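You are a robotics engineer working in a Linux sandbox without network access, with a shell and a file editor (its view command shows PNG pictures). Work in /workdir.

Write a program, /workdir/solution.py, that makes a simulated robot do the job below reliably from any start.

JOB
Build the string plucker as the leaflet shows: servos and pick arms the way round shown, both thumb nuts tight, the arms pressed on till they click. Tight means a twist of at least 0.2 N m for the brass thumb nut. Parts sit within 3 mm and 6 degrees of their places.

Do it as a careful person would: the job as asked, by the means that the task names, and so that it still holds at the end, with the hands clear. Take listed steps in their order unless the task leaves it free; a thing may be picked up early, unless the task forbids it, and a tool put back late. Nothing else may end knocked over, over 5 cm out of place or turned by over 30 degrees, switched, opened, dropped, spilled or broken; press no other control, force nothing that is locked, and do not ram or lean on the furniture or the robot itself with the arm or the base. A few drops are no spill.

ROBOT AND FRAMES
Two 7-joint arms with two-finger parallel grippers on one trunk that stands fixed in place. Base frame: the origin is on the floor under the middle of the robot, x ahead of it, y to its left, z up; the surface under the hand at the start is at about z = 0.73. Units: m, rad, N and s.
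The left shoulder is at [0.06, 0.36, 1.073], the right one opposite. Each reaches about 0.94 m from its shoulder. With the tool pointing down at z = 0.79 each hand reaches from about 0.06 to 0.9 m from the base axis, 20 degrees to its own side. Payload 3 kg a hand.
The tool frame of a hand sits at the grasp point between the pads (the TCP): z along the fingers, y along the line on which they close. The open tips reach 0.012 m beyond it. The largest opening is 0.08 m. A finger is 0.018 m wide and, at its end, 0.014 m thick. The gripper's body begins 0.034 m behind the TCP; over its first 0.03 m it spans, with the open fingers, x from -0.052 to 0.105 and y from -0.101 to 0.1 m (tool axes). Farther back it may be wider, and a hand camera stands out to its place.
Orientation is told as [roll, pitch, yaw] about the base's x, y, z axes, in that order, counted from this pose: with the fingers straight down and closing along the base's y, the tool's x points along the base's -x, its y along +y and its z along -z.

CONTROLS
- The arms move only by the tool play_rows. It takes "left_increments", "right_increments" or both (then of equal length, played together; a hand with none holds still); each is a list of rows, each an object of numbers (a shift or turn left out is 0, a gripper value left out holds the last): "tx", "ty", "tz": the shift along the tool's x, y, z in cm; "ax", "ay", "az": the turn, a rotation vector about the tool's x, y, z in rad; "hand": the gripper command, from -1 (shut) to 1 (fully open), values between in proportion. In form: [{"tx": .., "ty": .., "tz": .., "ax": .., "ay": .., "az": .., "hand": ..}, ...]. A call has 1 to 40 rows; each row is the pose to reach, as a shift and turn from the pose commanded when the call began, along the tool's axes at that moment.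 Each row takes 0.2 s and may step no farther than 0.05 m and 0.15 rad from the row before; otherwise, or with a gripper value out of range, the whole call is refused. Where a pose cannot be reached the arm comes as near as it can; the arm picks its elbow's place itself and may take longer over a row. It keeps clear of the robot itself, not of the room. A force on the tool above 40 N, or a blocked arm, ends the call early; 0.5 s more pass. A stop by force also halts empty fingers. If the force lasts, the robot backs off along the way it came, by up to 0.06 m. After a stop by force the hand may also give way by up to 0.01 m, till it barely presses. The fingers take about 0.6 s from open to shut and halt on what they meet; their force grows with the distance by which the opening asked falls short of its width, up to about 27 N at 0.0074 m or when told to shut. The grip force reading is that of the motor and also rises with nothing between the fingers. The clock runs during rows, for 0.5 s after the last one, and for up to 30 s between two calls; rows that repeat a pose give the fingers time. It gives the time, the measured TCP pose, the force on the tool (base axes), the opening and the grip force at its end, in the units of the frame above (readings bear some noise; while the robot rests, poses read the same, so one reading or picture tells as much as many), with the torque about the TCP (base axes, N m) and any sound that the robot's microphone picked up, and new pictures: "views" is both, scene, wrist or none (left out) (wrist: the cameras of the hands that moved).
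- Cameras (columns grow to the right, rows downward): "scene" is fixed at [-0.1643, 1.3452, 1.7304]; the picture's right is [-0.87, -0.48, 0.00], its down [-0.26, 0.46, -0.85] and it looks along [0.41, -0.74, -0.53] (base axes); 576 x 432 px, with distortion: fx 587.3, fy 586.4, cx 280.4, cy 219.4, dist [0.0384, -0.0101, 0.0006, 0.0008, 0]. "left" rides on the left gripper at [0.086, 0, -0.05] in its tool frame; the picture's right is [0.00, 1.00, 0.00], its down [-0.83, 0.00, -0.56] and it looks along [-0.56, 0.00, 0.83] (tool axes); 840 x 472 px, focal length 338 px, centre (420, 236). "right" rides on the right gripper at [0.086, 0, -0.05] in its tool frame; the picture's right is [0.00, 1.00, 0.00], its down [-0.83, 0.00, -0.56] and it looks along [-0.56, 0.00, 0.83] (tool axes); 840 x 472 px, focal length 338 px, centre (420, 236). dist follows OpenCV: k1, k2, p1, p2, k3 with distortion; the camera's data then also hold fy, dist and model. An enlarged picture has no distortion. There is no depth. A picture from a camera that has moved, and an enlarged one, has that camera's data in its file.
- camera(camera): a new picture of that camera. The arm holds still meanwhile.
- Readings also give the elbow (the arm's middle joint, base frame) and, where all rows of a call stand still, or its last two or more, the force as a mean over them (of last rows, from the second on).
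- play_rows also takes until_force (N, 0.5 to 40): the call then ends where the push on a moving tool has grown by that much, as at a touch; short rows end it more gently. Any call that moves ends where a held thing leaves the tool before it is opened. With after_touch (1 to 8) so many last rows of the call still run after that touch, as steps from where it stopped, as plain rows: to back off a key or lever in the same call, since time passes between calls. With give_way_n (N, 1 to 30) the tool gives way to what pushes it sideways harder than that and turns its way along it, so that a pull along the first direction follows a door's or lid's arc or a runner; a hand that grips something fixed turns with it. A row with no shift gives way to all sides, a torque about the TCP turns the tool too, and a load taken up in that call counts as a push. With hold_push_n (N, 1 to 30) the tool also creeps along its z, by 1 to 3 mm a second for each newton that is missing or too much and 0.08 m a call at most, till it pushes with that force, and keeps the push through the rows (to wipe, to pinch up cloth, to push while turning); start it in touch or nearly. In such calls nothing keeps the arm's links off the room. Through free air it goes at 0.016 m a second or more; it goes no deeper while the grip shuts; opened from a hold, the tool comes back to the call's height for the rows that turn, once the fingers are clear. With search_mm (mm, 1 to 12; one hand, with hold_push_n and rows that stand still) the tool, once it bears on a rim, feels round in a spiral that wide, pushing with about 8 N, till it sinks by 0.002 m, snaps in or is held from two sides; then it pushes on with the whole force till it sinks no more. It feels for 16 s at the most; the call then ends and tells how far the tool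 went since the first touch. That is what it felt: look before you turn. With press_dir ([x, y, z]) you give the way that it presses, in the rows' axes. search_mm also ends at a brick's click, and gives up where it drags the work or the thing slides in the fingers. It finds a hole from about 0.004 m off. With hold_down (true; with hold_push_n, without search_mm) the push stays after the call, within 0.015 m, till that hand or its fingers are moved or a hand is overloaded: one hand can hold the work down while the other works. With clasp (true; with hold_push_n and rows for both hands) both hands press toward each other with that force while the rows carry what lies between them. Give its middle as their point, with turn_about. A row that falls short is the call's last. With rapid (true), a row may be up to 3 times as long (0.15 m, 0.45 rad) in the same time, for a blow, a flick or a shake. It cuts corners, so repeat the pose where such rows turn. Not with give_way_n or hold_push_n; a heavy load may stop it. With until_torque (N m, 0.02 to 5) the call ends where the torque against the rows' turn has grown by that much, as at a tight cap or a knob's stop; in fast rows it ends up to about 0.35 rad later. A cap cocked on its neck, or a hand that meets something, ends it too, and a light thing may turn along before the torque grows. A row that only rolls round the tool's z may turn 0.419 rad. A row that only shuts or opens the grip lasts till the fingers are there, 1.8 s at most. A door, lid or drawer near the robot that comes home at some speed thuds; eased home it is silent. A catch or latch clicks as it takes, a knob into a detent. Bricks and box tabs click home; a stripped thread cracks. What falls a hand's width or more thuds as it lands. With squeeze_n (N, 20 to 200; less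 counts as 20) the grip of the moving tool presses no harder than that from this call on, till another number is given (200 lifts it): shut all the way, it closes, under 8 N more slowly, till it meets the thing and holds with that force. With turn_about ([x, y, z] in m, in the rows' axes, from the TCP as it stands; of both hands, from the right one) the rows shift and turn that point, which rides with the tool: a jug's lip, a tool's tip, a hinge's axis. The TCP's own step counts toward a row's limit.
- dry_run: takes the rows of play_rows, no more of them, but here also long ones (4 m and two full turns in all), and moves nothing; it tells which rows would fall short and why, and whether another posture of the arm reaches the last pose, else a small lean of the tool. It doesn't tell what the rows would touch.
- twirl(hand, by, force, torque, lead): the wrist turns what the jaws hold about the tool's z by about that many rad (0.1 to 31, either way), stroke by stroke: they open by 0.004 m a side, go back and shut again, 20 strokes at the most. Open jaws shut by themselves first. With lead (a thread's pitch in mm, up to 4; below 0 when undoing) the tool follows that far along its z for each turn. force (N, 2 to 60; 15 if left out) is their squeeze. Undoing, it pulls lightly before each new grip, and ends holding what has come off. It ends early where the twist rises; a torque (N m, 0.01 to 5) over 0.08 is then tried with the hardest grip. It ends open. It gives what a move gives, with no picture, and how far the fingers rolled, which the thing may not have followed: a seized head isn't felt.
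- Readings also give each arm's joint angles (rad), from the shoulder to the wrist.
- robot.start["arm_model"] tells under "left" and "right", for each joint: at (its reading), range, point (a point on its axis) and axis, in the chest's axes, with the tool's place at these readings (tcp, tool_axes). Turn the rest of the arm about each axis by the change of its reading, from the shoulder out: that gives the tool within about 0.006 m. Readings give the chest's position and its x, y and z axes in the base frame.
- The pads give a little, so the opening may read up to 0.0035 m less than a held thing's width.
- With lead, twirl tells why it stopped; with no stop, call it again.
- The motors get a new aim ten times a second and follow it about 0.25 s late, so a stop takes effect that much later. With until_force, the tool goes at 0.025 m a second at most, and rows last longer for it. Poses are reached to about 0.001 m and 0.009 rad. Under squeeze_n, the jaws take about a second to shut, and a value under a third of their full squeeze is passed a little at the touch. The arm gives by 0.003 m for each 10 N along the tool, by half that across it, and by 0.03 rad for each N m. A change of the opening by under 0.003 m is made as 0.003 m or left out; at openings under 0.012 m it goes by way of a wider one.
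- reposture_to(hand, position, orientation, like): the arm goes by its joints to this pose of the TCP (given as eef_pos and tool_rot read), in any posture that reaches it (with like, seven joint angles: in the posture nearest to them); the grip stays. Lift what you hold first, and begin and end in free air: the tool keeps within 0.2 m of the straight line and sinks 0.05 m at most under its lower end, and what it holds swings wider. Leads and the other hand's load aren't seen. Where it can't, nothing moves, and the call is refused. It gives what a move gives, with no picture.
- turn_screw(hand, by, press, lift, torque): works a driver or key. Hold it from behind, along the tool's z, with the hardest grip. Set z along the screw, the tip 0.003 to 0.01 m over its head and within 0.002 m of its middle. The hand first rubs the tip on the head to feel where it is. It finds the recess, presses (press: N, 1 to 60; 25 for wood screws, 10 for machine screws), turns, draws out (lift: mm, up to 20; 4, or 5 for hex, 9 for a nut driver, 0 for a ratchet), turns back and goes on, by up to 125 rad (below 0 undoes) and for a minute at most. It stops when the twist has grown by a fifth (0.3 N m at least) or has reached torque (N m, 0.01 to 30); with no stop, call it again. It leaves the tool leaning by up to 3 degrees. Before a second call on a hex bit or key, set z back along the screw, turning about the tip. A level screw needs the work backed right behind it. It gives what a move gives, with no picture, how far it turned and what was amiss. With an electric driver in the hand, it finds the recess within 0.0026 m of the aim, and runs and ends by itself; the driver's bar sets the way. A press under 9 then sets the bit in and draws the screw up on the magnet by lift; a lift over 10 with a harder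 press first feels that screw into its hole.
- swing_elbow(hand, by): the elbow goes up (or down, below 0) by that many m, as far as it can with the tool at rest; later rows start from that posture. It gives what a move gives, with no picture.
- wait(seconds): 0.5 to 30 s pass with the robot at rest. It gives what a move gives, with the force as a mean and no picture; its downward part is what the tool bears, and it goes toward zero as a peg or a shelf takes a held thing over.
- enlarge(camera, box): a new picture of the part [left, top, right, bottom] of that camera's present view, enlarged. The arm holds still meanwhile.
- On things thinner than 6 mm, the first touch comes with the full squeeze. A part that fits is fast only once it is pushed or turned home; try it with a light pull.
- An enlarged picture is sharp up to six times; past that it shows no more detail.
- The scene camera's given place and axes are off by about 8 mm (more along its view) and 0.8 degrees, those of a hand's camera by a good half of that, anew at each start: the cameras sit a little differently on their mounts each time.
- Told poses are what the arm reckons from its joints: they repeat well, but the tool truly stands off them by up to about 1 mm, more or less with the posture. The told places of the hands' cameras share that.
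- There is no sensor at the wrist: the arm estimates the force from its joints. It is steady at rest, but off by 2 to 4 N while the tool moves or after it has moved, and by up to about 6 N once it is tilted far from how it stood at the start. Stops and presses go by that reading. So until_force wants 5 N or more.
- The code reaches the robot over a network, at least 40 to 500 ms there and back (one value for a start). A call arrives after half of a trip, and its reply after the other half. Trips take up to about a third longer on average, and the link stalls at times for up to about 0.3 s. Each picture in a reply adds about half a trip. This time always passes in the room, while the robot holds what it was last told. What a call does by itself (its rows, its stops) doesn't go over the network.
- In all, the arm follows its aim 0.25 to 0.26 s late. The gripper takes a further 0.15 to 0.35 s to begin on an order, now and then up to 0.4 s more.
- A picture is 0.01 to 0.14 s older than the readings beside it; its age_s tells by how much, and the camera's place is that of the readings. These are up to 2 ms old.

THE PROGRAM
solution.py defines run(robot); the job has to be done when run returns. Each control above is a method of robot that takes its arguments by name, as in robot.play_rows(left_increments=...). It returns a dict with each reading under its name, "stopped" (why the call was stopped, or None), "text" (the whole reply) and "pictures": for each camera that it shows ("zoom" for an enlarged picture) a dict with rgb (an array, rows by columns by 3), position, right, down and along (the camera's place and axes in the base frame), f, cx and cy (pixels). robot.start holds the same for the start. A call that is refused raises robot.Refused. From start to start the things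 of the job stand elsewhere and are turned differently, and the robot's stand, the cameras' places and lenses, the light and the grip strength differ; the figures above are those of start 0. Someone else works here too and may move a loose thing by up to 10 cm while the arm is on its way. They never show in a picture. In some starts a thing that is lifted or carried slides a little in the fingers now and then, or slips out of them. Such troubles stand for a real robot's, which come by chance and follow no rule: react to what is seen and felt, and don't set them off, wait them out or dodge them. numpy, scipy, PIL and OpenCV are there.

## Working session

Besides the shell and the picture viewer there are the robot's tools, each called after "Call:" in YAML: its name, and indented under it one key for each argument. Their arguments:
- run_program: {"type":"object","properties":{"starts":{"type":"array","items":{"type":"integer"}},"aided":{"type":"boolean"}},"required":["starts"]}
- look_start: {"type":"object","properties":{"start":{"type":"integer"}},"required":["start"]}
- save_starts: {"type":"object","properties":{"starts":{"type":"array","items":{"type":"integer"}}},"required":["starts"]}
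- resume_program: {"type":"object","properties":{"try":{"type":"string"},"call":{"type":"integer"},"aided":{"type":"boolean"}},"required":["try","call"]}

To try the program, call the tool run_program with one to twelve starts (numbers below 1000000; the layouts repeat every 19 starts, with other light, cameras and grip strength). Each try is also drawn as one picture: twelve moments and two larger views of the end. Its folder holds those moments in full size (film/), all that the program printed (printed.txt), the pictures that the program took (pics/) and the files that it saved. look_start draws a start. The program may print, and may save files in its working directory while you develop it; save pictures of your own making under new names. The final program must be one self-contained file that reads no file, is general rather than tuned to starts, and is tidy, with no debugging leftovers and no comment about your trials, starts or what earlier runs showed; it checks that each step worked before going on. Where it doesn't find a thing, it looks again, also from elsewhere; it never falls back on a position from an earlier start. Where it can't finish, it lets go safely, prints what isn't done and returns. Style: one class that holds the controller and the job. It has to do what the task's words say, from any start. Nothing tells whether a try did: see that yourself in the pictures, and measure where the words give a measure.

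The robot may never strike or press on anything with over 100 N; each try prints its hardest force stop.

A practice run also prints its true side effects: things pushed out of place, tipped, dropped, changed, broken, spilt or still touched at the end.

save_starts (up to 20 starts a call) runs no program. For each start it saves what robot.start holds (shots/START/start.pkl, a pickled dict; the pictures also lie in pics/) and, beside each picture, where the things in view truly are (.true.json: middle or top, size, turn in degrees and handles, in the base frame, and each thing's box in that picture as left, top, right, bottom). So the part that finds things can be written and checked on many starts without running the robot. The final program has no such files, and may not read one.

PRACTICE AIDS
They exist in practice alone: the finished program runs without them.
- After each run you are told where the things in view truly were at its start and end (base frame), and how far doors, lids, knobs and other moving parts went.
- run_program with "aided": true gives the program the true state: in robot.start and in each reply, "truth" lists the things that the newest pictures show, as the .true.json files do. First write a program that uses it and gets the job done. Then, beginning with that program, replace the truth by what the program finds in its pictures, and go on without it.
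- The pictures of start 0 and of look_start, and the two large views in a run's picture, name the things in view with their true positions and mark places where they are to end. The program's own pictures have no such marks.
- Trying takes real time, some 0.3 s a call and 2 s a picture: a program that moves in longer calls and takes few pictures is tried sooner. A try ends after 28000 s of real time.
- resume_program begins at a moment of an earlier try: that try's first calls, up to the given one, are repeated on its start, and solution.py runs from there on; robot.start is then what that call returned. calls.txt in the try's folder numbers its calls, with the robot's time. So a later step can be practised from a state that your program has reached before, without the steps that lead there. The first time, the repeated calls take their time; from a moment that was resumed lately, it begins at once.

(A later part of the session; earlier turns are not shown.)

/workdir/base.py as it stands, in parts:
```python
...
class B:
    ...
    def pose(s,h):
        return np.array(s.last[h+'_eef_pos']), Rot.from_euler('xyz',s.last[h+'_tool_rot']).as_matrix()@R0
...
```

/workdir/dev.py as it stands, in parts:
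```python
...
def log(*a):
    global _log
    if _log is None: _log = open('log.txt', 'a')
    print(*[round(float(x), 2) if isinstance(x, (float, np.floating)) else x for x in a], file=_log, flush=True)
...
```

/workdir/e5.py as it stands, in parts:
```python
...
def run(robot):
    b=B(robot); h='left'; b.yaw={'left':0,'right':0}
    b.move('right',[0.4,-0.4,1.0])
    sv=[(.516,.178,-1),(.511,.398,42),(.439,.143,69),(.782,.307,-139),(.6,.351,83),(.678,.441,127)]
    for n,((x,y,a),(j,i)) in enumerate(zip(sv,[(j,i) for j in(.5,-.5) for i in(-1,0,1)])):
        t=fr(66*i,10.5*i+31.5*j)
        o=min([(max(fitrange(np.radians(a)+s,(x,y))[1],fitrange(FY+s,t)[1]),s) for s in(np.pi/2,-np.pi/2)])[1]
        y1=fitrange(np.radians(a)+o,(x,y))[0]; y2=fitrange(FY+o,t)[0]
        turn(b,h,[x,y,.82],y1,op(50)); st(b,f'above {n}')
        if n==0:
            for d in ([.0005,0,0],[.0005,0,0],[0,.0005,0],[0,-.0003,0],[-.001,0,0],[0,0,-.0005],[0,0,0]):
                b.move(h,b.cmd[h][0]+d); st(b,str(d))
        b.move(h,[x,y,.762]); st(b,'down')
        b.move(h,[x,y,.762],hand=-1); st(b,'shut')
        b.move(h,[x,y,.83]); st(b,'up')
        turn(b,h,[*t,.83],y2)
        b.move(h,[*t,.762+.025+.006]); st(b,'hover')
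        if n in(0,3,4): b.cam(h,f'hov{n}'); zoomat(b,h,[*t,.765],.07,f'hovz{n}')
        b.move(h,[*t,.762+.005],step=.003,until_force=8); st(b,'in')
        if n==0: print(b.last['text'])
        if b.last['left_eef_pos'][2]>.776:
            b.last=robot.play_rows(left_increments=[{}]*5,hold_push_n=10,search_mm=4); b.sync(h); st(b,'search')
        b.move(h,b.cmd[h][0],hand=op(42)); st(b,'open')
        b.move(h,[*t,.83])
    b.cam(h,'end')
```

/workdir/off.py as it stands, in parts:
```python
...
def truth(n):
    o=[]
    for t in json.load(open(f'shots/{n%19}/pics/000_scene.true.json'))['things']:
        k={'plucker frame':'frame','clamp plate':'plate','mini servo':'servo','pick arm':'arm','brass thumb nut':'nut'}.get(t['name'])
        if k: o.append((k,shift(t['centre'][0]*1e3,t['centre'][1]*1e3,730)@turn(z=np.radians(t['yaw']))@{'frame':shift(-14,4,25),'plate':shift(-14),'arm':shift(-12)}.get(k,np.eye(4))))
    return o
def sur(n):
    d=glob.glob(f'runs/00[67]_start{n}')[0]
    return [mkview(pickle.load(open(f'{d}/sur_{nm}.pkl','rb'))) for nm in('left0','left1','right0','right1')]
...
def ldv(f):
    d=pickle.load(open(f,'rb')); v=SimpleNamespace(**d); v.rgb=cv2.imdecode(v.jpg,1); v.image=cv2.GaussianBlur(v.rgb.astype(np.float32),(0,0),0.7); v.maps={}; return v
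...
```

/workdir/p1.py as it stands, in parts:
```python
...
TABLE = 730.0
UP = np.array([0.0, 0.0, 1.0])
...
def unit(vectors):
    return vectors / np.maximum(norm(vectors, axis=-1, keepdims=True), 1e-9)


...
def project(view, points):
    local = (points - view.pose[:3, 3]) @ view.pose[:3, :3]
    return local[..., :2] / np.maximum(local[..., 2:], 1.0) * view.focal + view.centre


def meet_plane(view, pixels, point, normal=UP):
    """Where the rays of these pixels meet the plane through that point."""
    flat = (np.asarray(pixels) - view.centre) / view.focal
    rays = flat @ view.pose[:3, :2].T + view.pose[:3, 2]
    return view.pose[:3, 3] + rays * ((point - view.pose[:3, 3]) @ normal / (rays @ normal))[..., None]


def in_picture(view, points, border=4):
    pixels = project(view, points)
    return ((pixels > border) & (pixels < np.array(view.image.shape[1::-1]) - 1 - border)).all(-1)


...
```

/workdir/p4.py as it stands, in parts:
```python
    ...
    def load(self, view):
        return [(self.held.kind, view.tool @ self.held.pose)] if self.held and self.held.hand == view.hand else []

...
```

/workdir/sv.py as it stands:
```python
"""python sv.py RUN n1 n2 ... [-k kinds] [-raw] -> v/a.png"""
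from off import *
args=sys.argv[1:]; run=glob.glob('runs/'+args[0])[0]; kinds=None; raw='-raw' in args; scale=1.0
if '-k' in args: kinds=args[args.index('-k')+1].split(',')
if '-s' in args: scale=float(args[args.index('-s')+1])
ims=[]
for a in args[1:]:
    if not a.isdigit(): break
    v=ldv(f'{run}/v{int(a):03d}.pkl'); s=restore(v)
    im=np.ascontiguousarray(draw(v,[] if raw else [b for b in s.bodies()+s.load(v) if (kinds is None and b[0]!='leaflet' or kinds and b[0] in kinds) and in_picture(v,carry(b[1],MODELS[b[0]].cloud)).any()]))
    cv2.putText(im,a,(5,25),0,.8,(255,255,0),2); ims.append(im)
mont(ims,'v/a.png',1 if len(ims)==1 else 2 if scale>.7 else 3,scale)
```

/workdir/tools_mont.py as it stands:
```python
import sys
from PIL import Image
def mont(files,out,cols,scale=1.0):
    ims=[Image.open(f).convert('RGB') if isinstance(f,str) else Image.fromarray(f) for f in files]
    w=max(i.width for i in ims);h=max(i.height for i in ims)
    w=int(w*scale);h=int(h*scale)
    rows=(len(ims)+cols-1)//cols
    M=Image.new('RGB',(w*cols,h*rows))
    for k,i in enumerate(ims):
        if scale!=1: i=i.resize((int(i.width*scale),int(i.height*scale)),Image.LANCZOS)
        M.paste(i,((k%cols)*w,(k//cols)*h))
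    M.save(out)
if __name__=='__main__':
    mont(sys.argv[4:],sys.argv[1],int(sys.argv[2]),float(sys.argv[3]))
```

View /workdir/v/a.png

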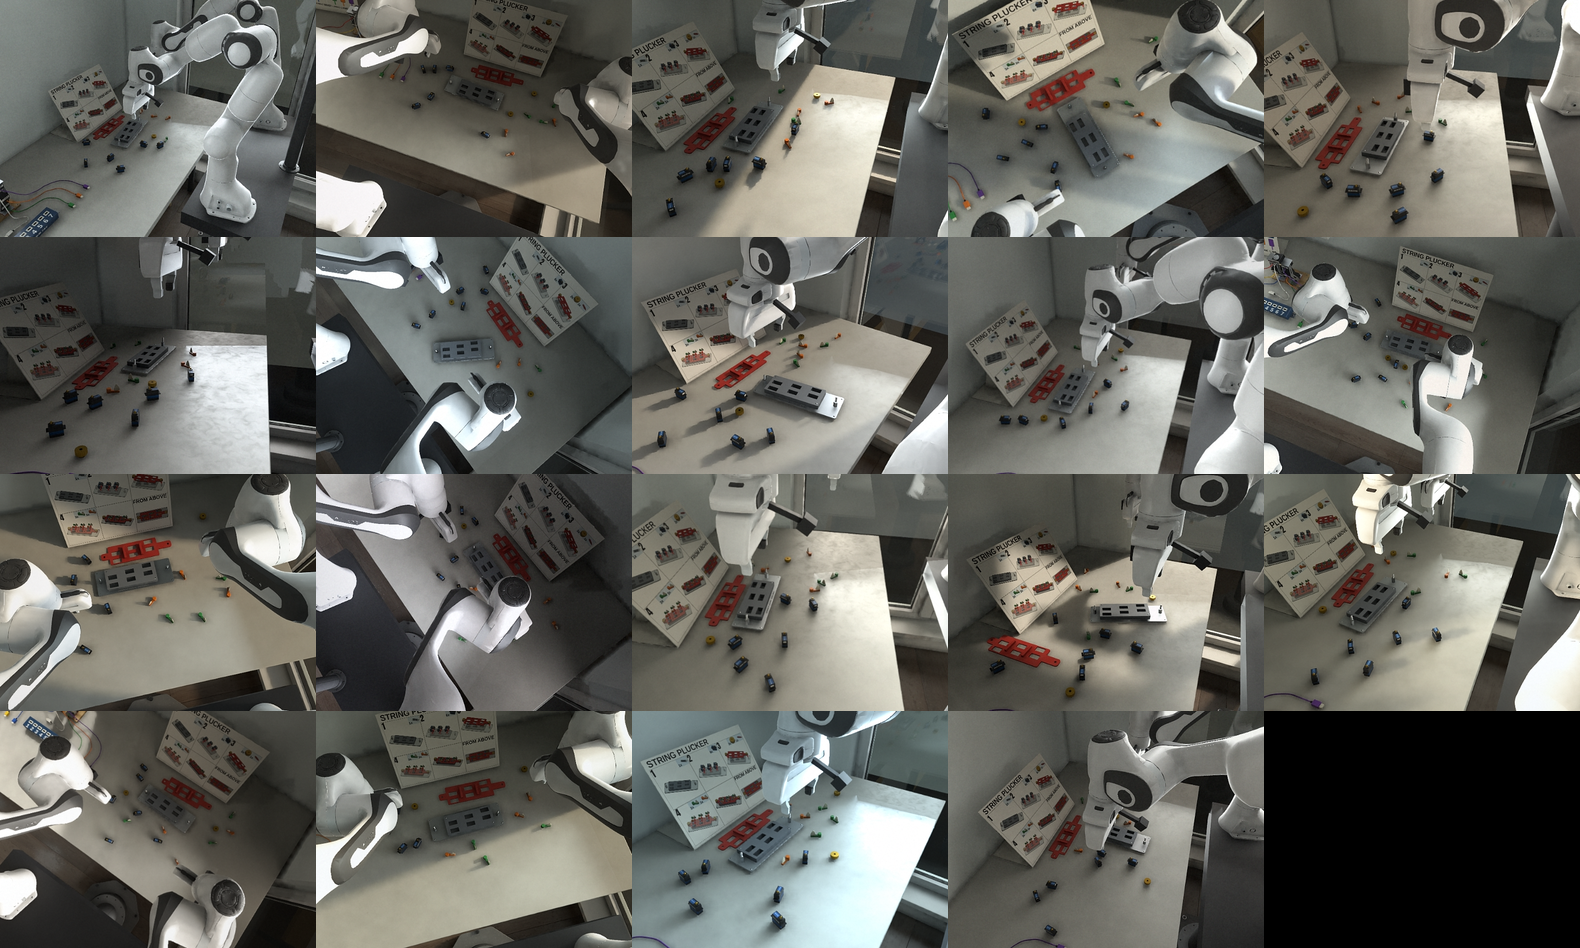

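```bash
cd /workdir && export OPENBLAS_NUM_THREADS=1 && cat > t9.py <<'E'
from off import *
for n in range(19):
    T={}
    for f in glob.glob(f'shots/{n}/pics/*.true.json'):
        for t in json.load(open(f))['things']: T.setdefault(t['name'],[]).append(t['centre'][:2])
    P=np.array([p[:2,3] for k,p in truth(n) if k not in('frame','plate')])
    st=pickle.load(open(f'shots/{n}/start.pkl','rb'))
    print(n,{k:v[0] for k,v in T.items() if not any(w in k for w in('servo','arm','nut','plate','frame'))},P.min(0).round(),P.max(0).round(),st['left_eef_pos'],st['right_eef_pos'],st['right_joint angles'][:3])
v=ldv('runs/019_start19/v431.pkl')
for u in [(795,1130-944),(798,1410-944),(800,960-944)]:
    print(meet_plane(v,np.array([839-u[0],471-u[1]]),TABLE*UP))
ims=[]
for n in range(19):
    vs=sur(n); X,Y=np.meshgrid(np.arange(1150,150,-4.),np.arange(800,-800,-4.),indexing='ij'); P=np.stack([X,Y,0*X+730],-1)
    out=np.zeros(X.shape+(3,),np.float32)
    for v in vs[1],vs[3],vs[0],vs[2]:
        m=in_picture(v,P)&((Y>0)==(v.pose[1,3]>0)); out[m]=cv2.remap(v.image,project(v,P).astype(np.float32),None,1)[m]
    out=(255*(out/255)**.6).astype(np.uint8); out[:,(800+600)//4]=255,0,0; out[(1150-350)//4]=255,0,0
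    cv2.putText(out,str(n),(5,20),0,.6,(255,255,0),2); ims.append(out)
mont(ims,'v/a.png',4)
E
python t9.py
```

```text
0 {} [ 439. -273.] [790. 441.] [0.4618, 0.2984, 1.0171] [0.6414, -0.2074, 0.9804] [0.18, 0.253, 0.08]
1 {} [ 445. -314.] [771. 382.] [0.6073, 0.3046, 1.0667] [0.5984, -0.3156, 1.0033] [0.091, 0.054, -0.009]
2 {} [ 453. -330.] [804. 327.] [0.4832, 0.0457, 1.0257] [0.519, -0.4132, 1.0687] [-0.113, -0.251, -0.002]
3 {} [ 525. -314.] [922. 386.] [0.5325, 0.3291, 0.9767] [0.6664, -0.1635, 1.0412] [0.23, 0.293, 0.093]
4 {} [ 491. -385.] [829. 306.] [0.5132, 0.1975, 0.9945] [0.5156, -0.2404, 1.0572] [0.131, -0.215, 0.12]
5 {} [ 563. -274.] [929. 440.] [0.5872, 0.2236, 1.0443] [0.5295, -0.2214, 1.0805] [0.19, -0.18, 0.093]
6 {} [ 418. -381.] [868. 226.] [0.5527, 0.1689, 1.0782] [0.4522, -0.2827, 0.9905] [0.098, -0.335, 0.099]
7 {} [ 454. -326.] [797. 474.] [0.5129, 0.2212, 1.0237] [0.6186, -0.2396, 1.0592] [0.131, 0.08, 0.082]
8 {} [ 417. -511.] [810. 180.] [0.4806, 0.0656, 1.0404] [0.5438, -0.4281, 1.0688] [-0.143, -0.171, 0.002]
9 {} [ 499. -389.] [913. 279.] [0.6646, 0.2001, 1.052] [0.6049, -0.2458, 1.0238] [0.119, 0.075, 0.089]
10 {} [ 421. -373.] [850. 246.] [0.4911, 0.1826, 0.9873] [0.5512, -0.3233, 1.0337] [0.017, -0.122, 0.056]
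11 {} [ 352. -353.] [782. 333.] [0.5118, 0.1696, 1.0782] [0.5041, -0.1851, 1.044] [0.276, -0.18, 0.098]
12 {} [ 517. -433.] [871. 218.] [0.6775, 0.1716, 1.0762] [0.5647, -0.3778, 1.0544] [-0.052, -0.11, 0.017]
13 {} [ 481. -196.] [876. 471.] [0.4347, 0.3228, 1.0597] [0.6546, -0.2148, 1.0078] [0.164, 0.253, 0.08]
14 {} [ 386. -347.] [825. 348.] [0.5014, 0.1252, 1.0804] [0.5354, -0.2946, 0.9836] [0.087, -0.082, 0.051]
15 {} [ 451. -304.] [884. 262.] [0.5663, 0.2675, 1.0031] [0.5076, -0.2473, 1.0339] [0.124, -0.213, 0.119]
16 {} [ 472. -346.] [798. 331.] [0.6346, 0.2308, 0.9791] [0.5822, -0.3331, 1.0591] [0.028, -0.061, 0.024]
17 {} [ 503. -278.] [809. 453.] [0.5361, 0.2486, 1.0192] [0.646, -0.148, 1.0523] [0.269, 0.243, 0.086]
18 {} [ 375. -298.] [808. 375.] [0.515, 0.17, 1.0596] [0.5417, -0.2942, 0.9848] [0.087, -0.068, 0.047]
[ 681.8  -476.65  730.  ]
[ 404.28 -477.39  730.  ]
[ 901.97 -484.07  730.  ]
```

View /workdir/v/a.png

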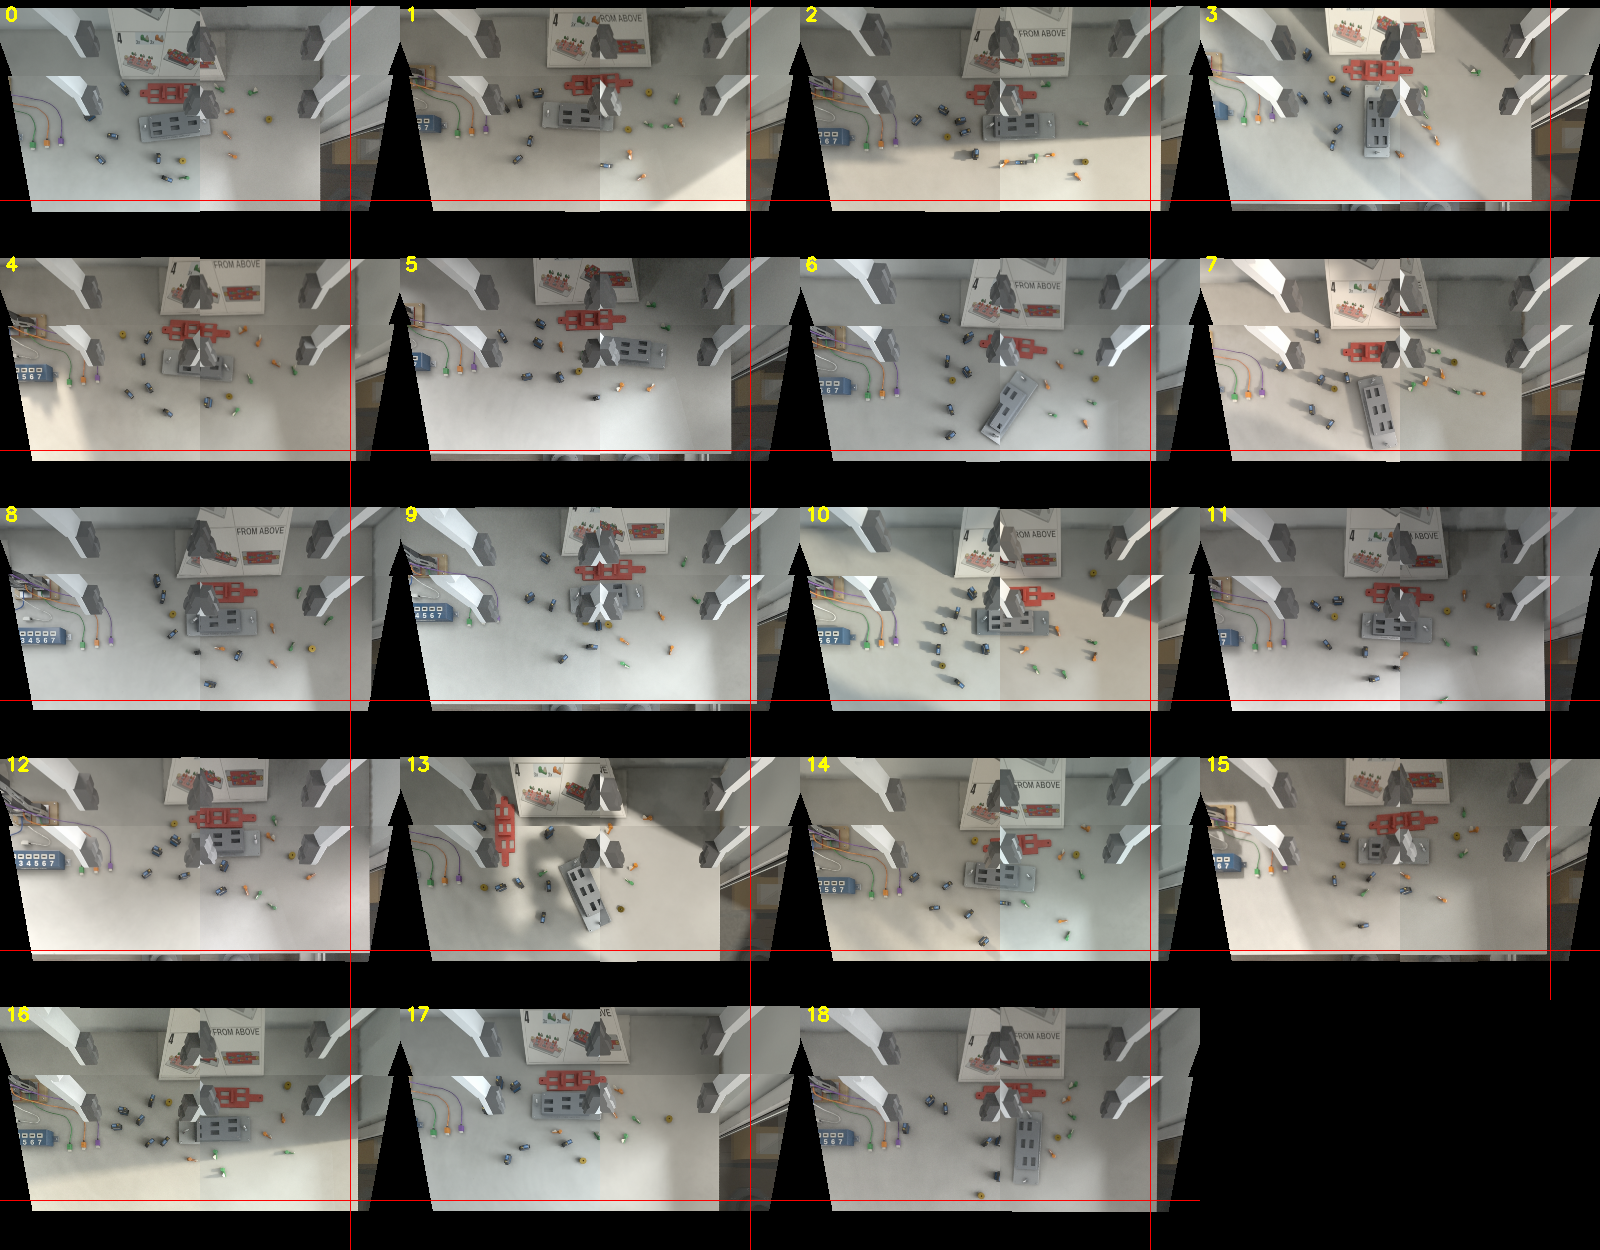

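```bash
cd /workdir && export OPENBLAS_NUM_THREADS=1 && python sv.py '019_start19' 353 355 357 359 -raw
```

```text
(no output)
```

View /workdir/v/a.png

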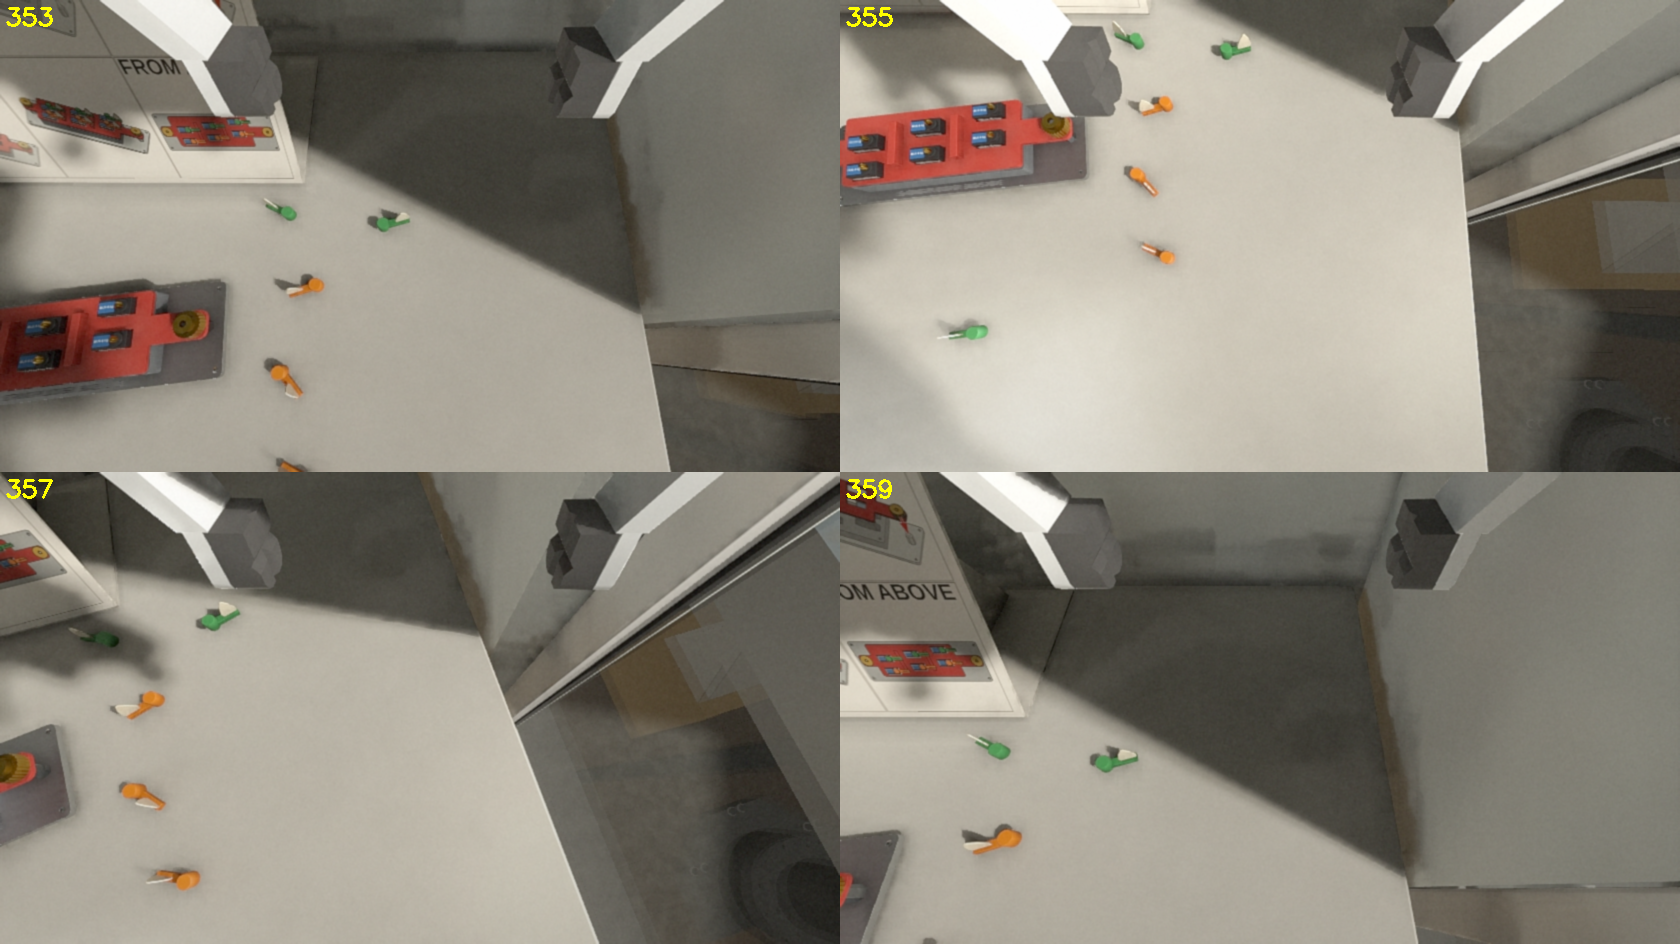

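```bash
cd /workdir && export OPENBLAS_NUM_THREADS=1 && cat > t9.py <<'E'
from off import *
V={n:ldv(f'runs/019_start19/v{n}.pkl') for n in(353,355,357,359)}
O={353:(0,0),355:(840,0),357:(0,472),359:(840,472)}
def tri(obs):
    A=[];b=[]
    for n,u in obs:
        v=V[n]; p=meet_plane(v,np.array([839-(u[0]-O[n][0]),471-(u[1]-O[n][1])]),TABLE*UP); d=unit((p-v.pose[:3,3])[:2]); nn=np.array([-d[1],d[0]]); A.append(nn); b.append(nn@p[:2])
    x=np.linalg.lstsq(A,b)[0]; print(x,np.array(A)@x-b)
tri([(353,(660,366)),(353,(830,382)),(355,(1475,217)),(355,(1670,155)),(357,(520,718)),(357,(830,512))])
tri([(353,(700,323)),(359,(1550,885)),(357,(530,600)),(355,(1560,110))])
for u in (1360,588),(1100,585),(1408,878): print(meet_plane(V[359],np.array([839-(u[0]-840),471-(u[1]-472)]),TABLE*UP))
for run in sorted(glob.glob('runs/019_*')): print(run,[l[:150] for l in open(run+'/log.txt') if l.startswith('bearings')])
E
python t9.py
```

```text
[ 614.24 -616.29] [ 1.23 -1.55 -0.23  0.1  -3.6   4.02]
[ 667.53 -519.82] [-0.41 -2.41 -7.05  9.37]
[1027.04 -486.27  730.  ]
[1032.76 -131.64  730.  ]
[ 676.02 -479.84  730.  ]
runs/019_start19 ['bearings cpu 17.82 [647.86 119.52 755.1    0.07   0.05 -82.97] [831.79 110.54 730.32   0.61  -0.32   0.82] [array([ 0.25, -0.6 ,  5.49,  0.19,  0.93, ']
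runs/019_start20 ['bearings cpu 19.86 [677.29  79.58 753.32  -0.03  -0.09  86.45] [879.46   8.08 732.25   0.71   0.72   0.11] [array([-9.33,  5.6 ,  3.22, -0.02, -0.13, ']
runs/019_start21 ['bearings cpu 24.29 [639.81 -53.16 753.52  -0.05   0.04 -88.54] [834.64 -56.11 735.48   0.15   3.27   0.65] [array([-2.63, -2.85, -0.62,  0.5 ,  0.13, ']
runs/019_start23 ['bearings cpu 23.0 [679.49 -10.72 754.17   0.05  -0.03  84.39] [889.31 -48.23 731.12  -0.1    1.72   0.91] [array([-1.85,  2.14,  1.4 , -0.  ,  0.26,  ']
runs/019_start25 ['bearings cpu 23.23 [514.8  -22.82 755.49  -0.01  -0.29 -33.54] [837.03 -45.41 736.04   0.31   3.42  -0.6 ] [array([10.37,  5.94, -5.08, -0.24, -0.23, ']
runs/019_start26 ['bearings cpu 19.62 [ 509.6    96.22  754.64    0.09    0.05 -168.  ] [838.73  67.64 734.29   0.41   0.61  -0.  ] [array([-1.29, -0.96,  3.48, -0.03, -']
```

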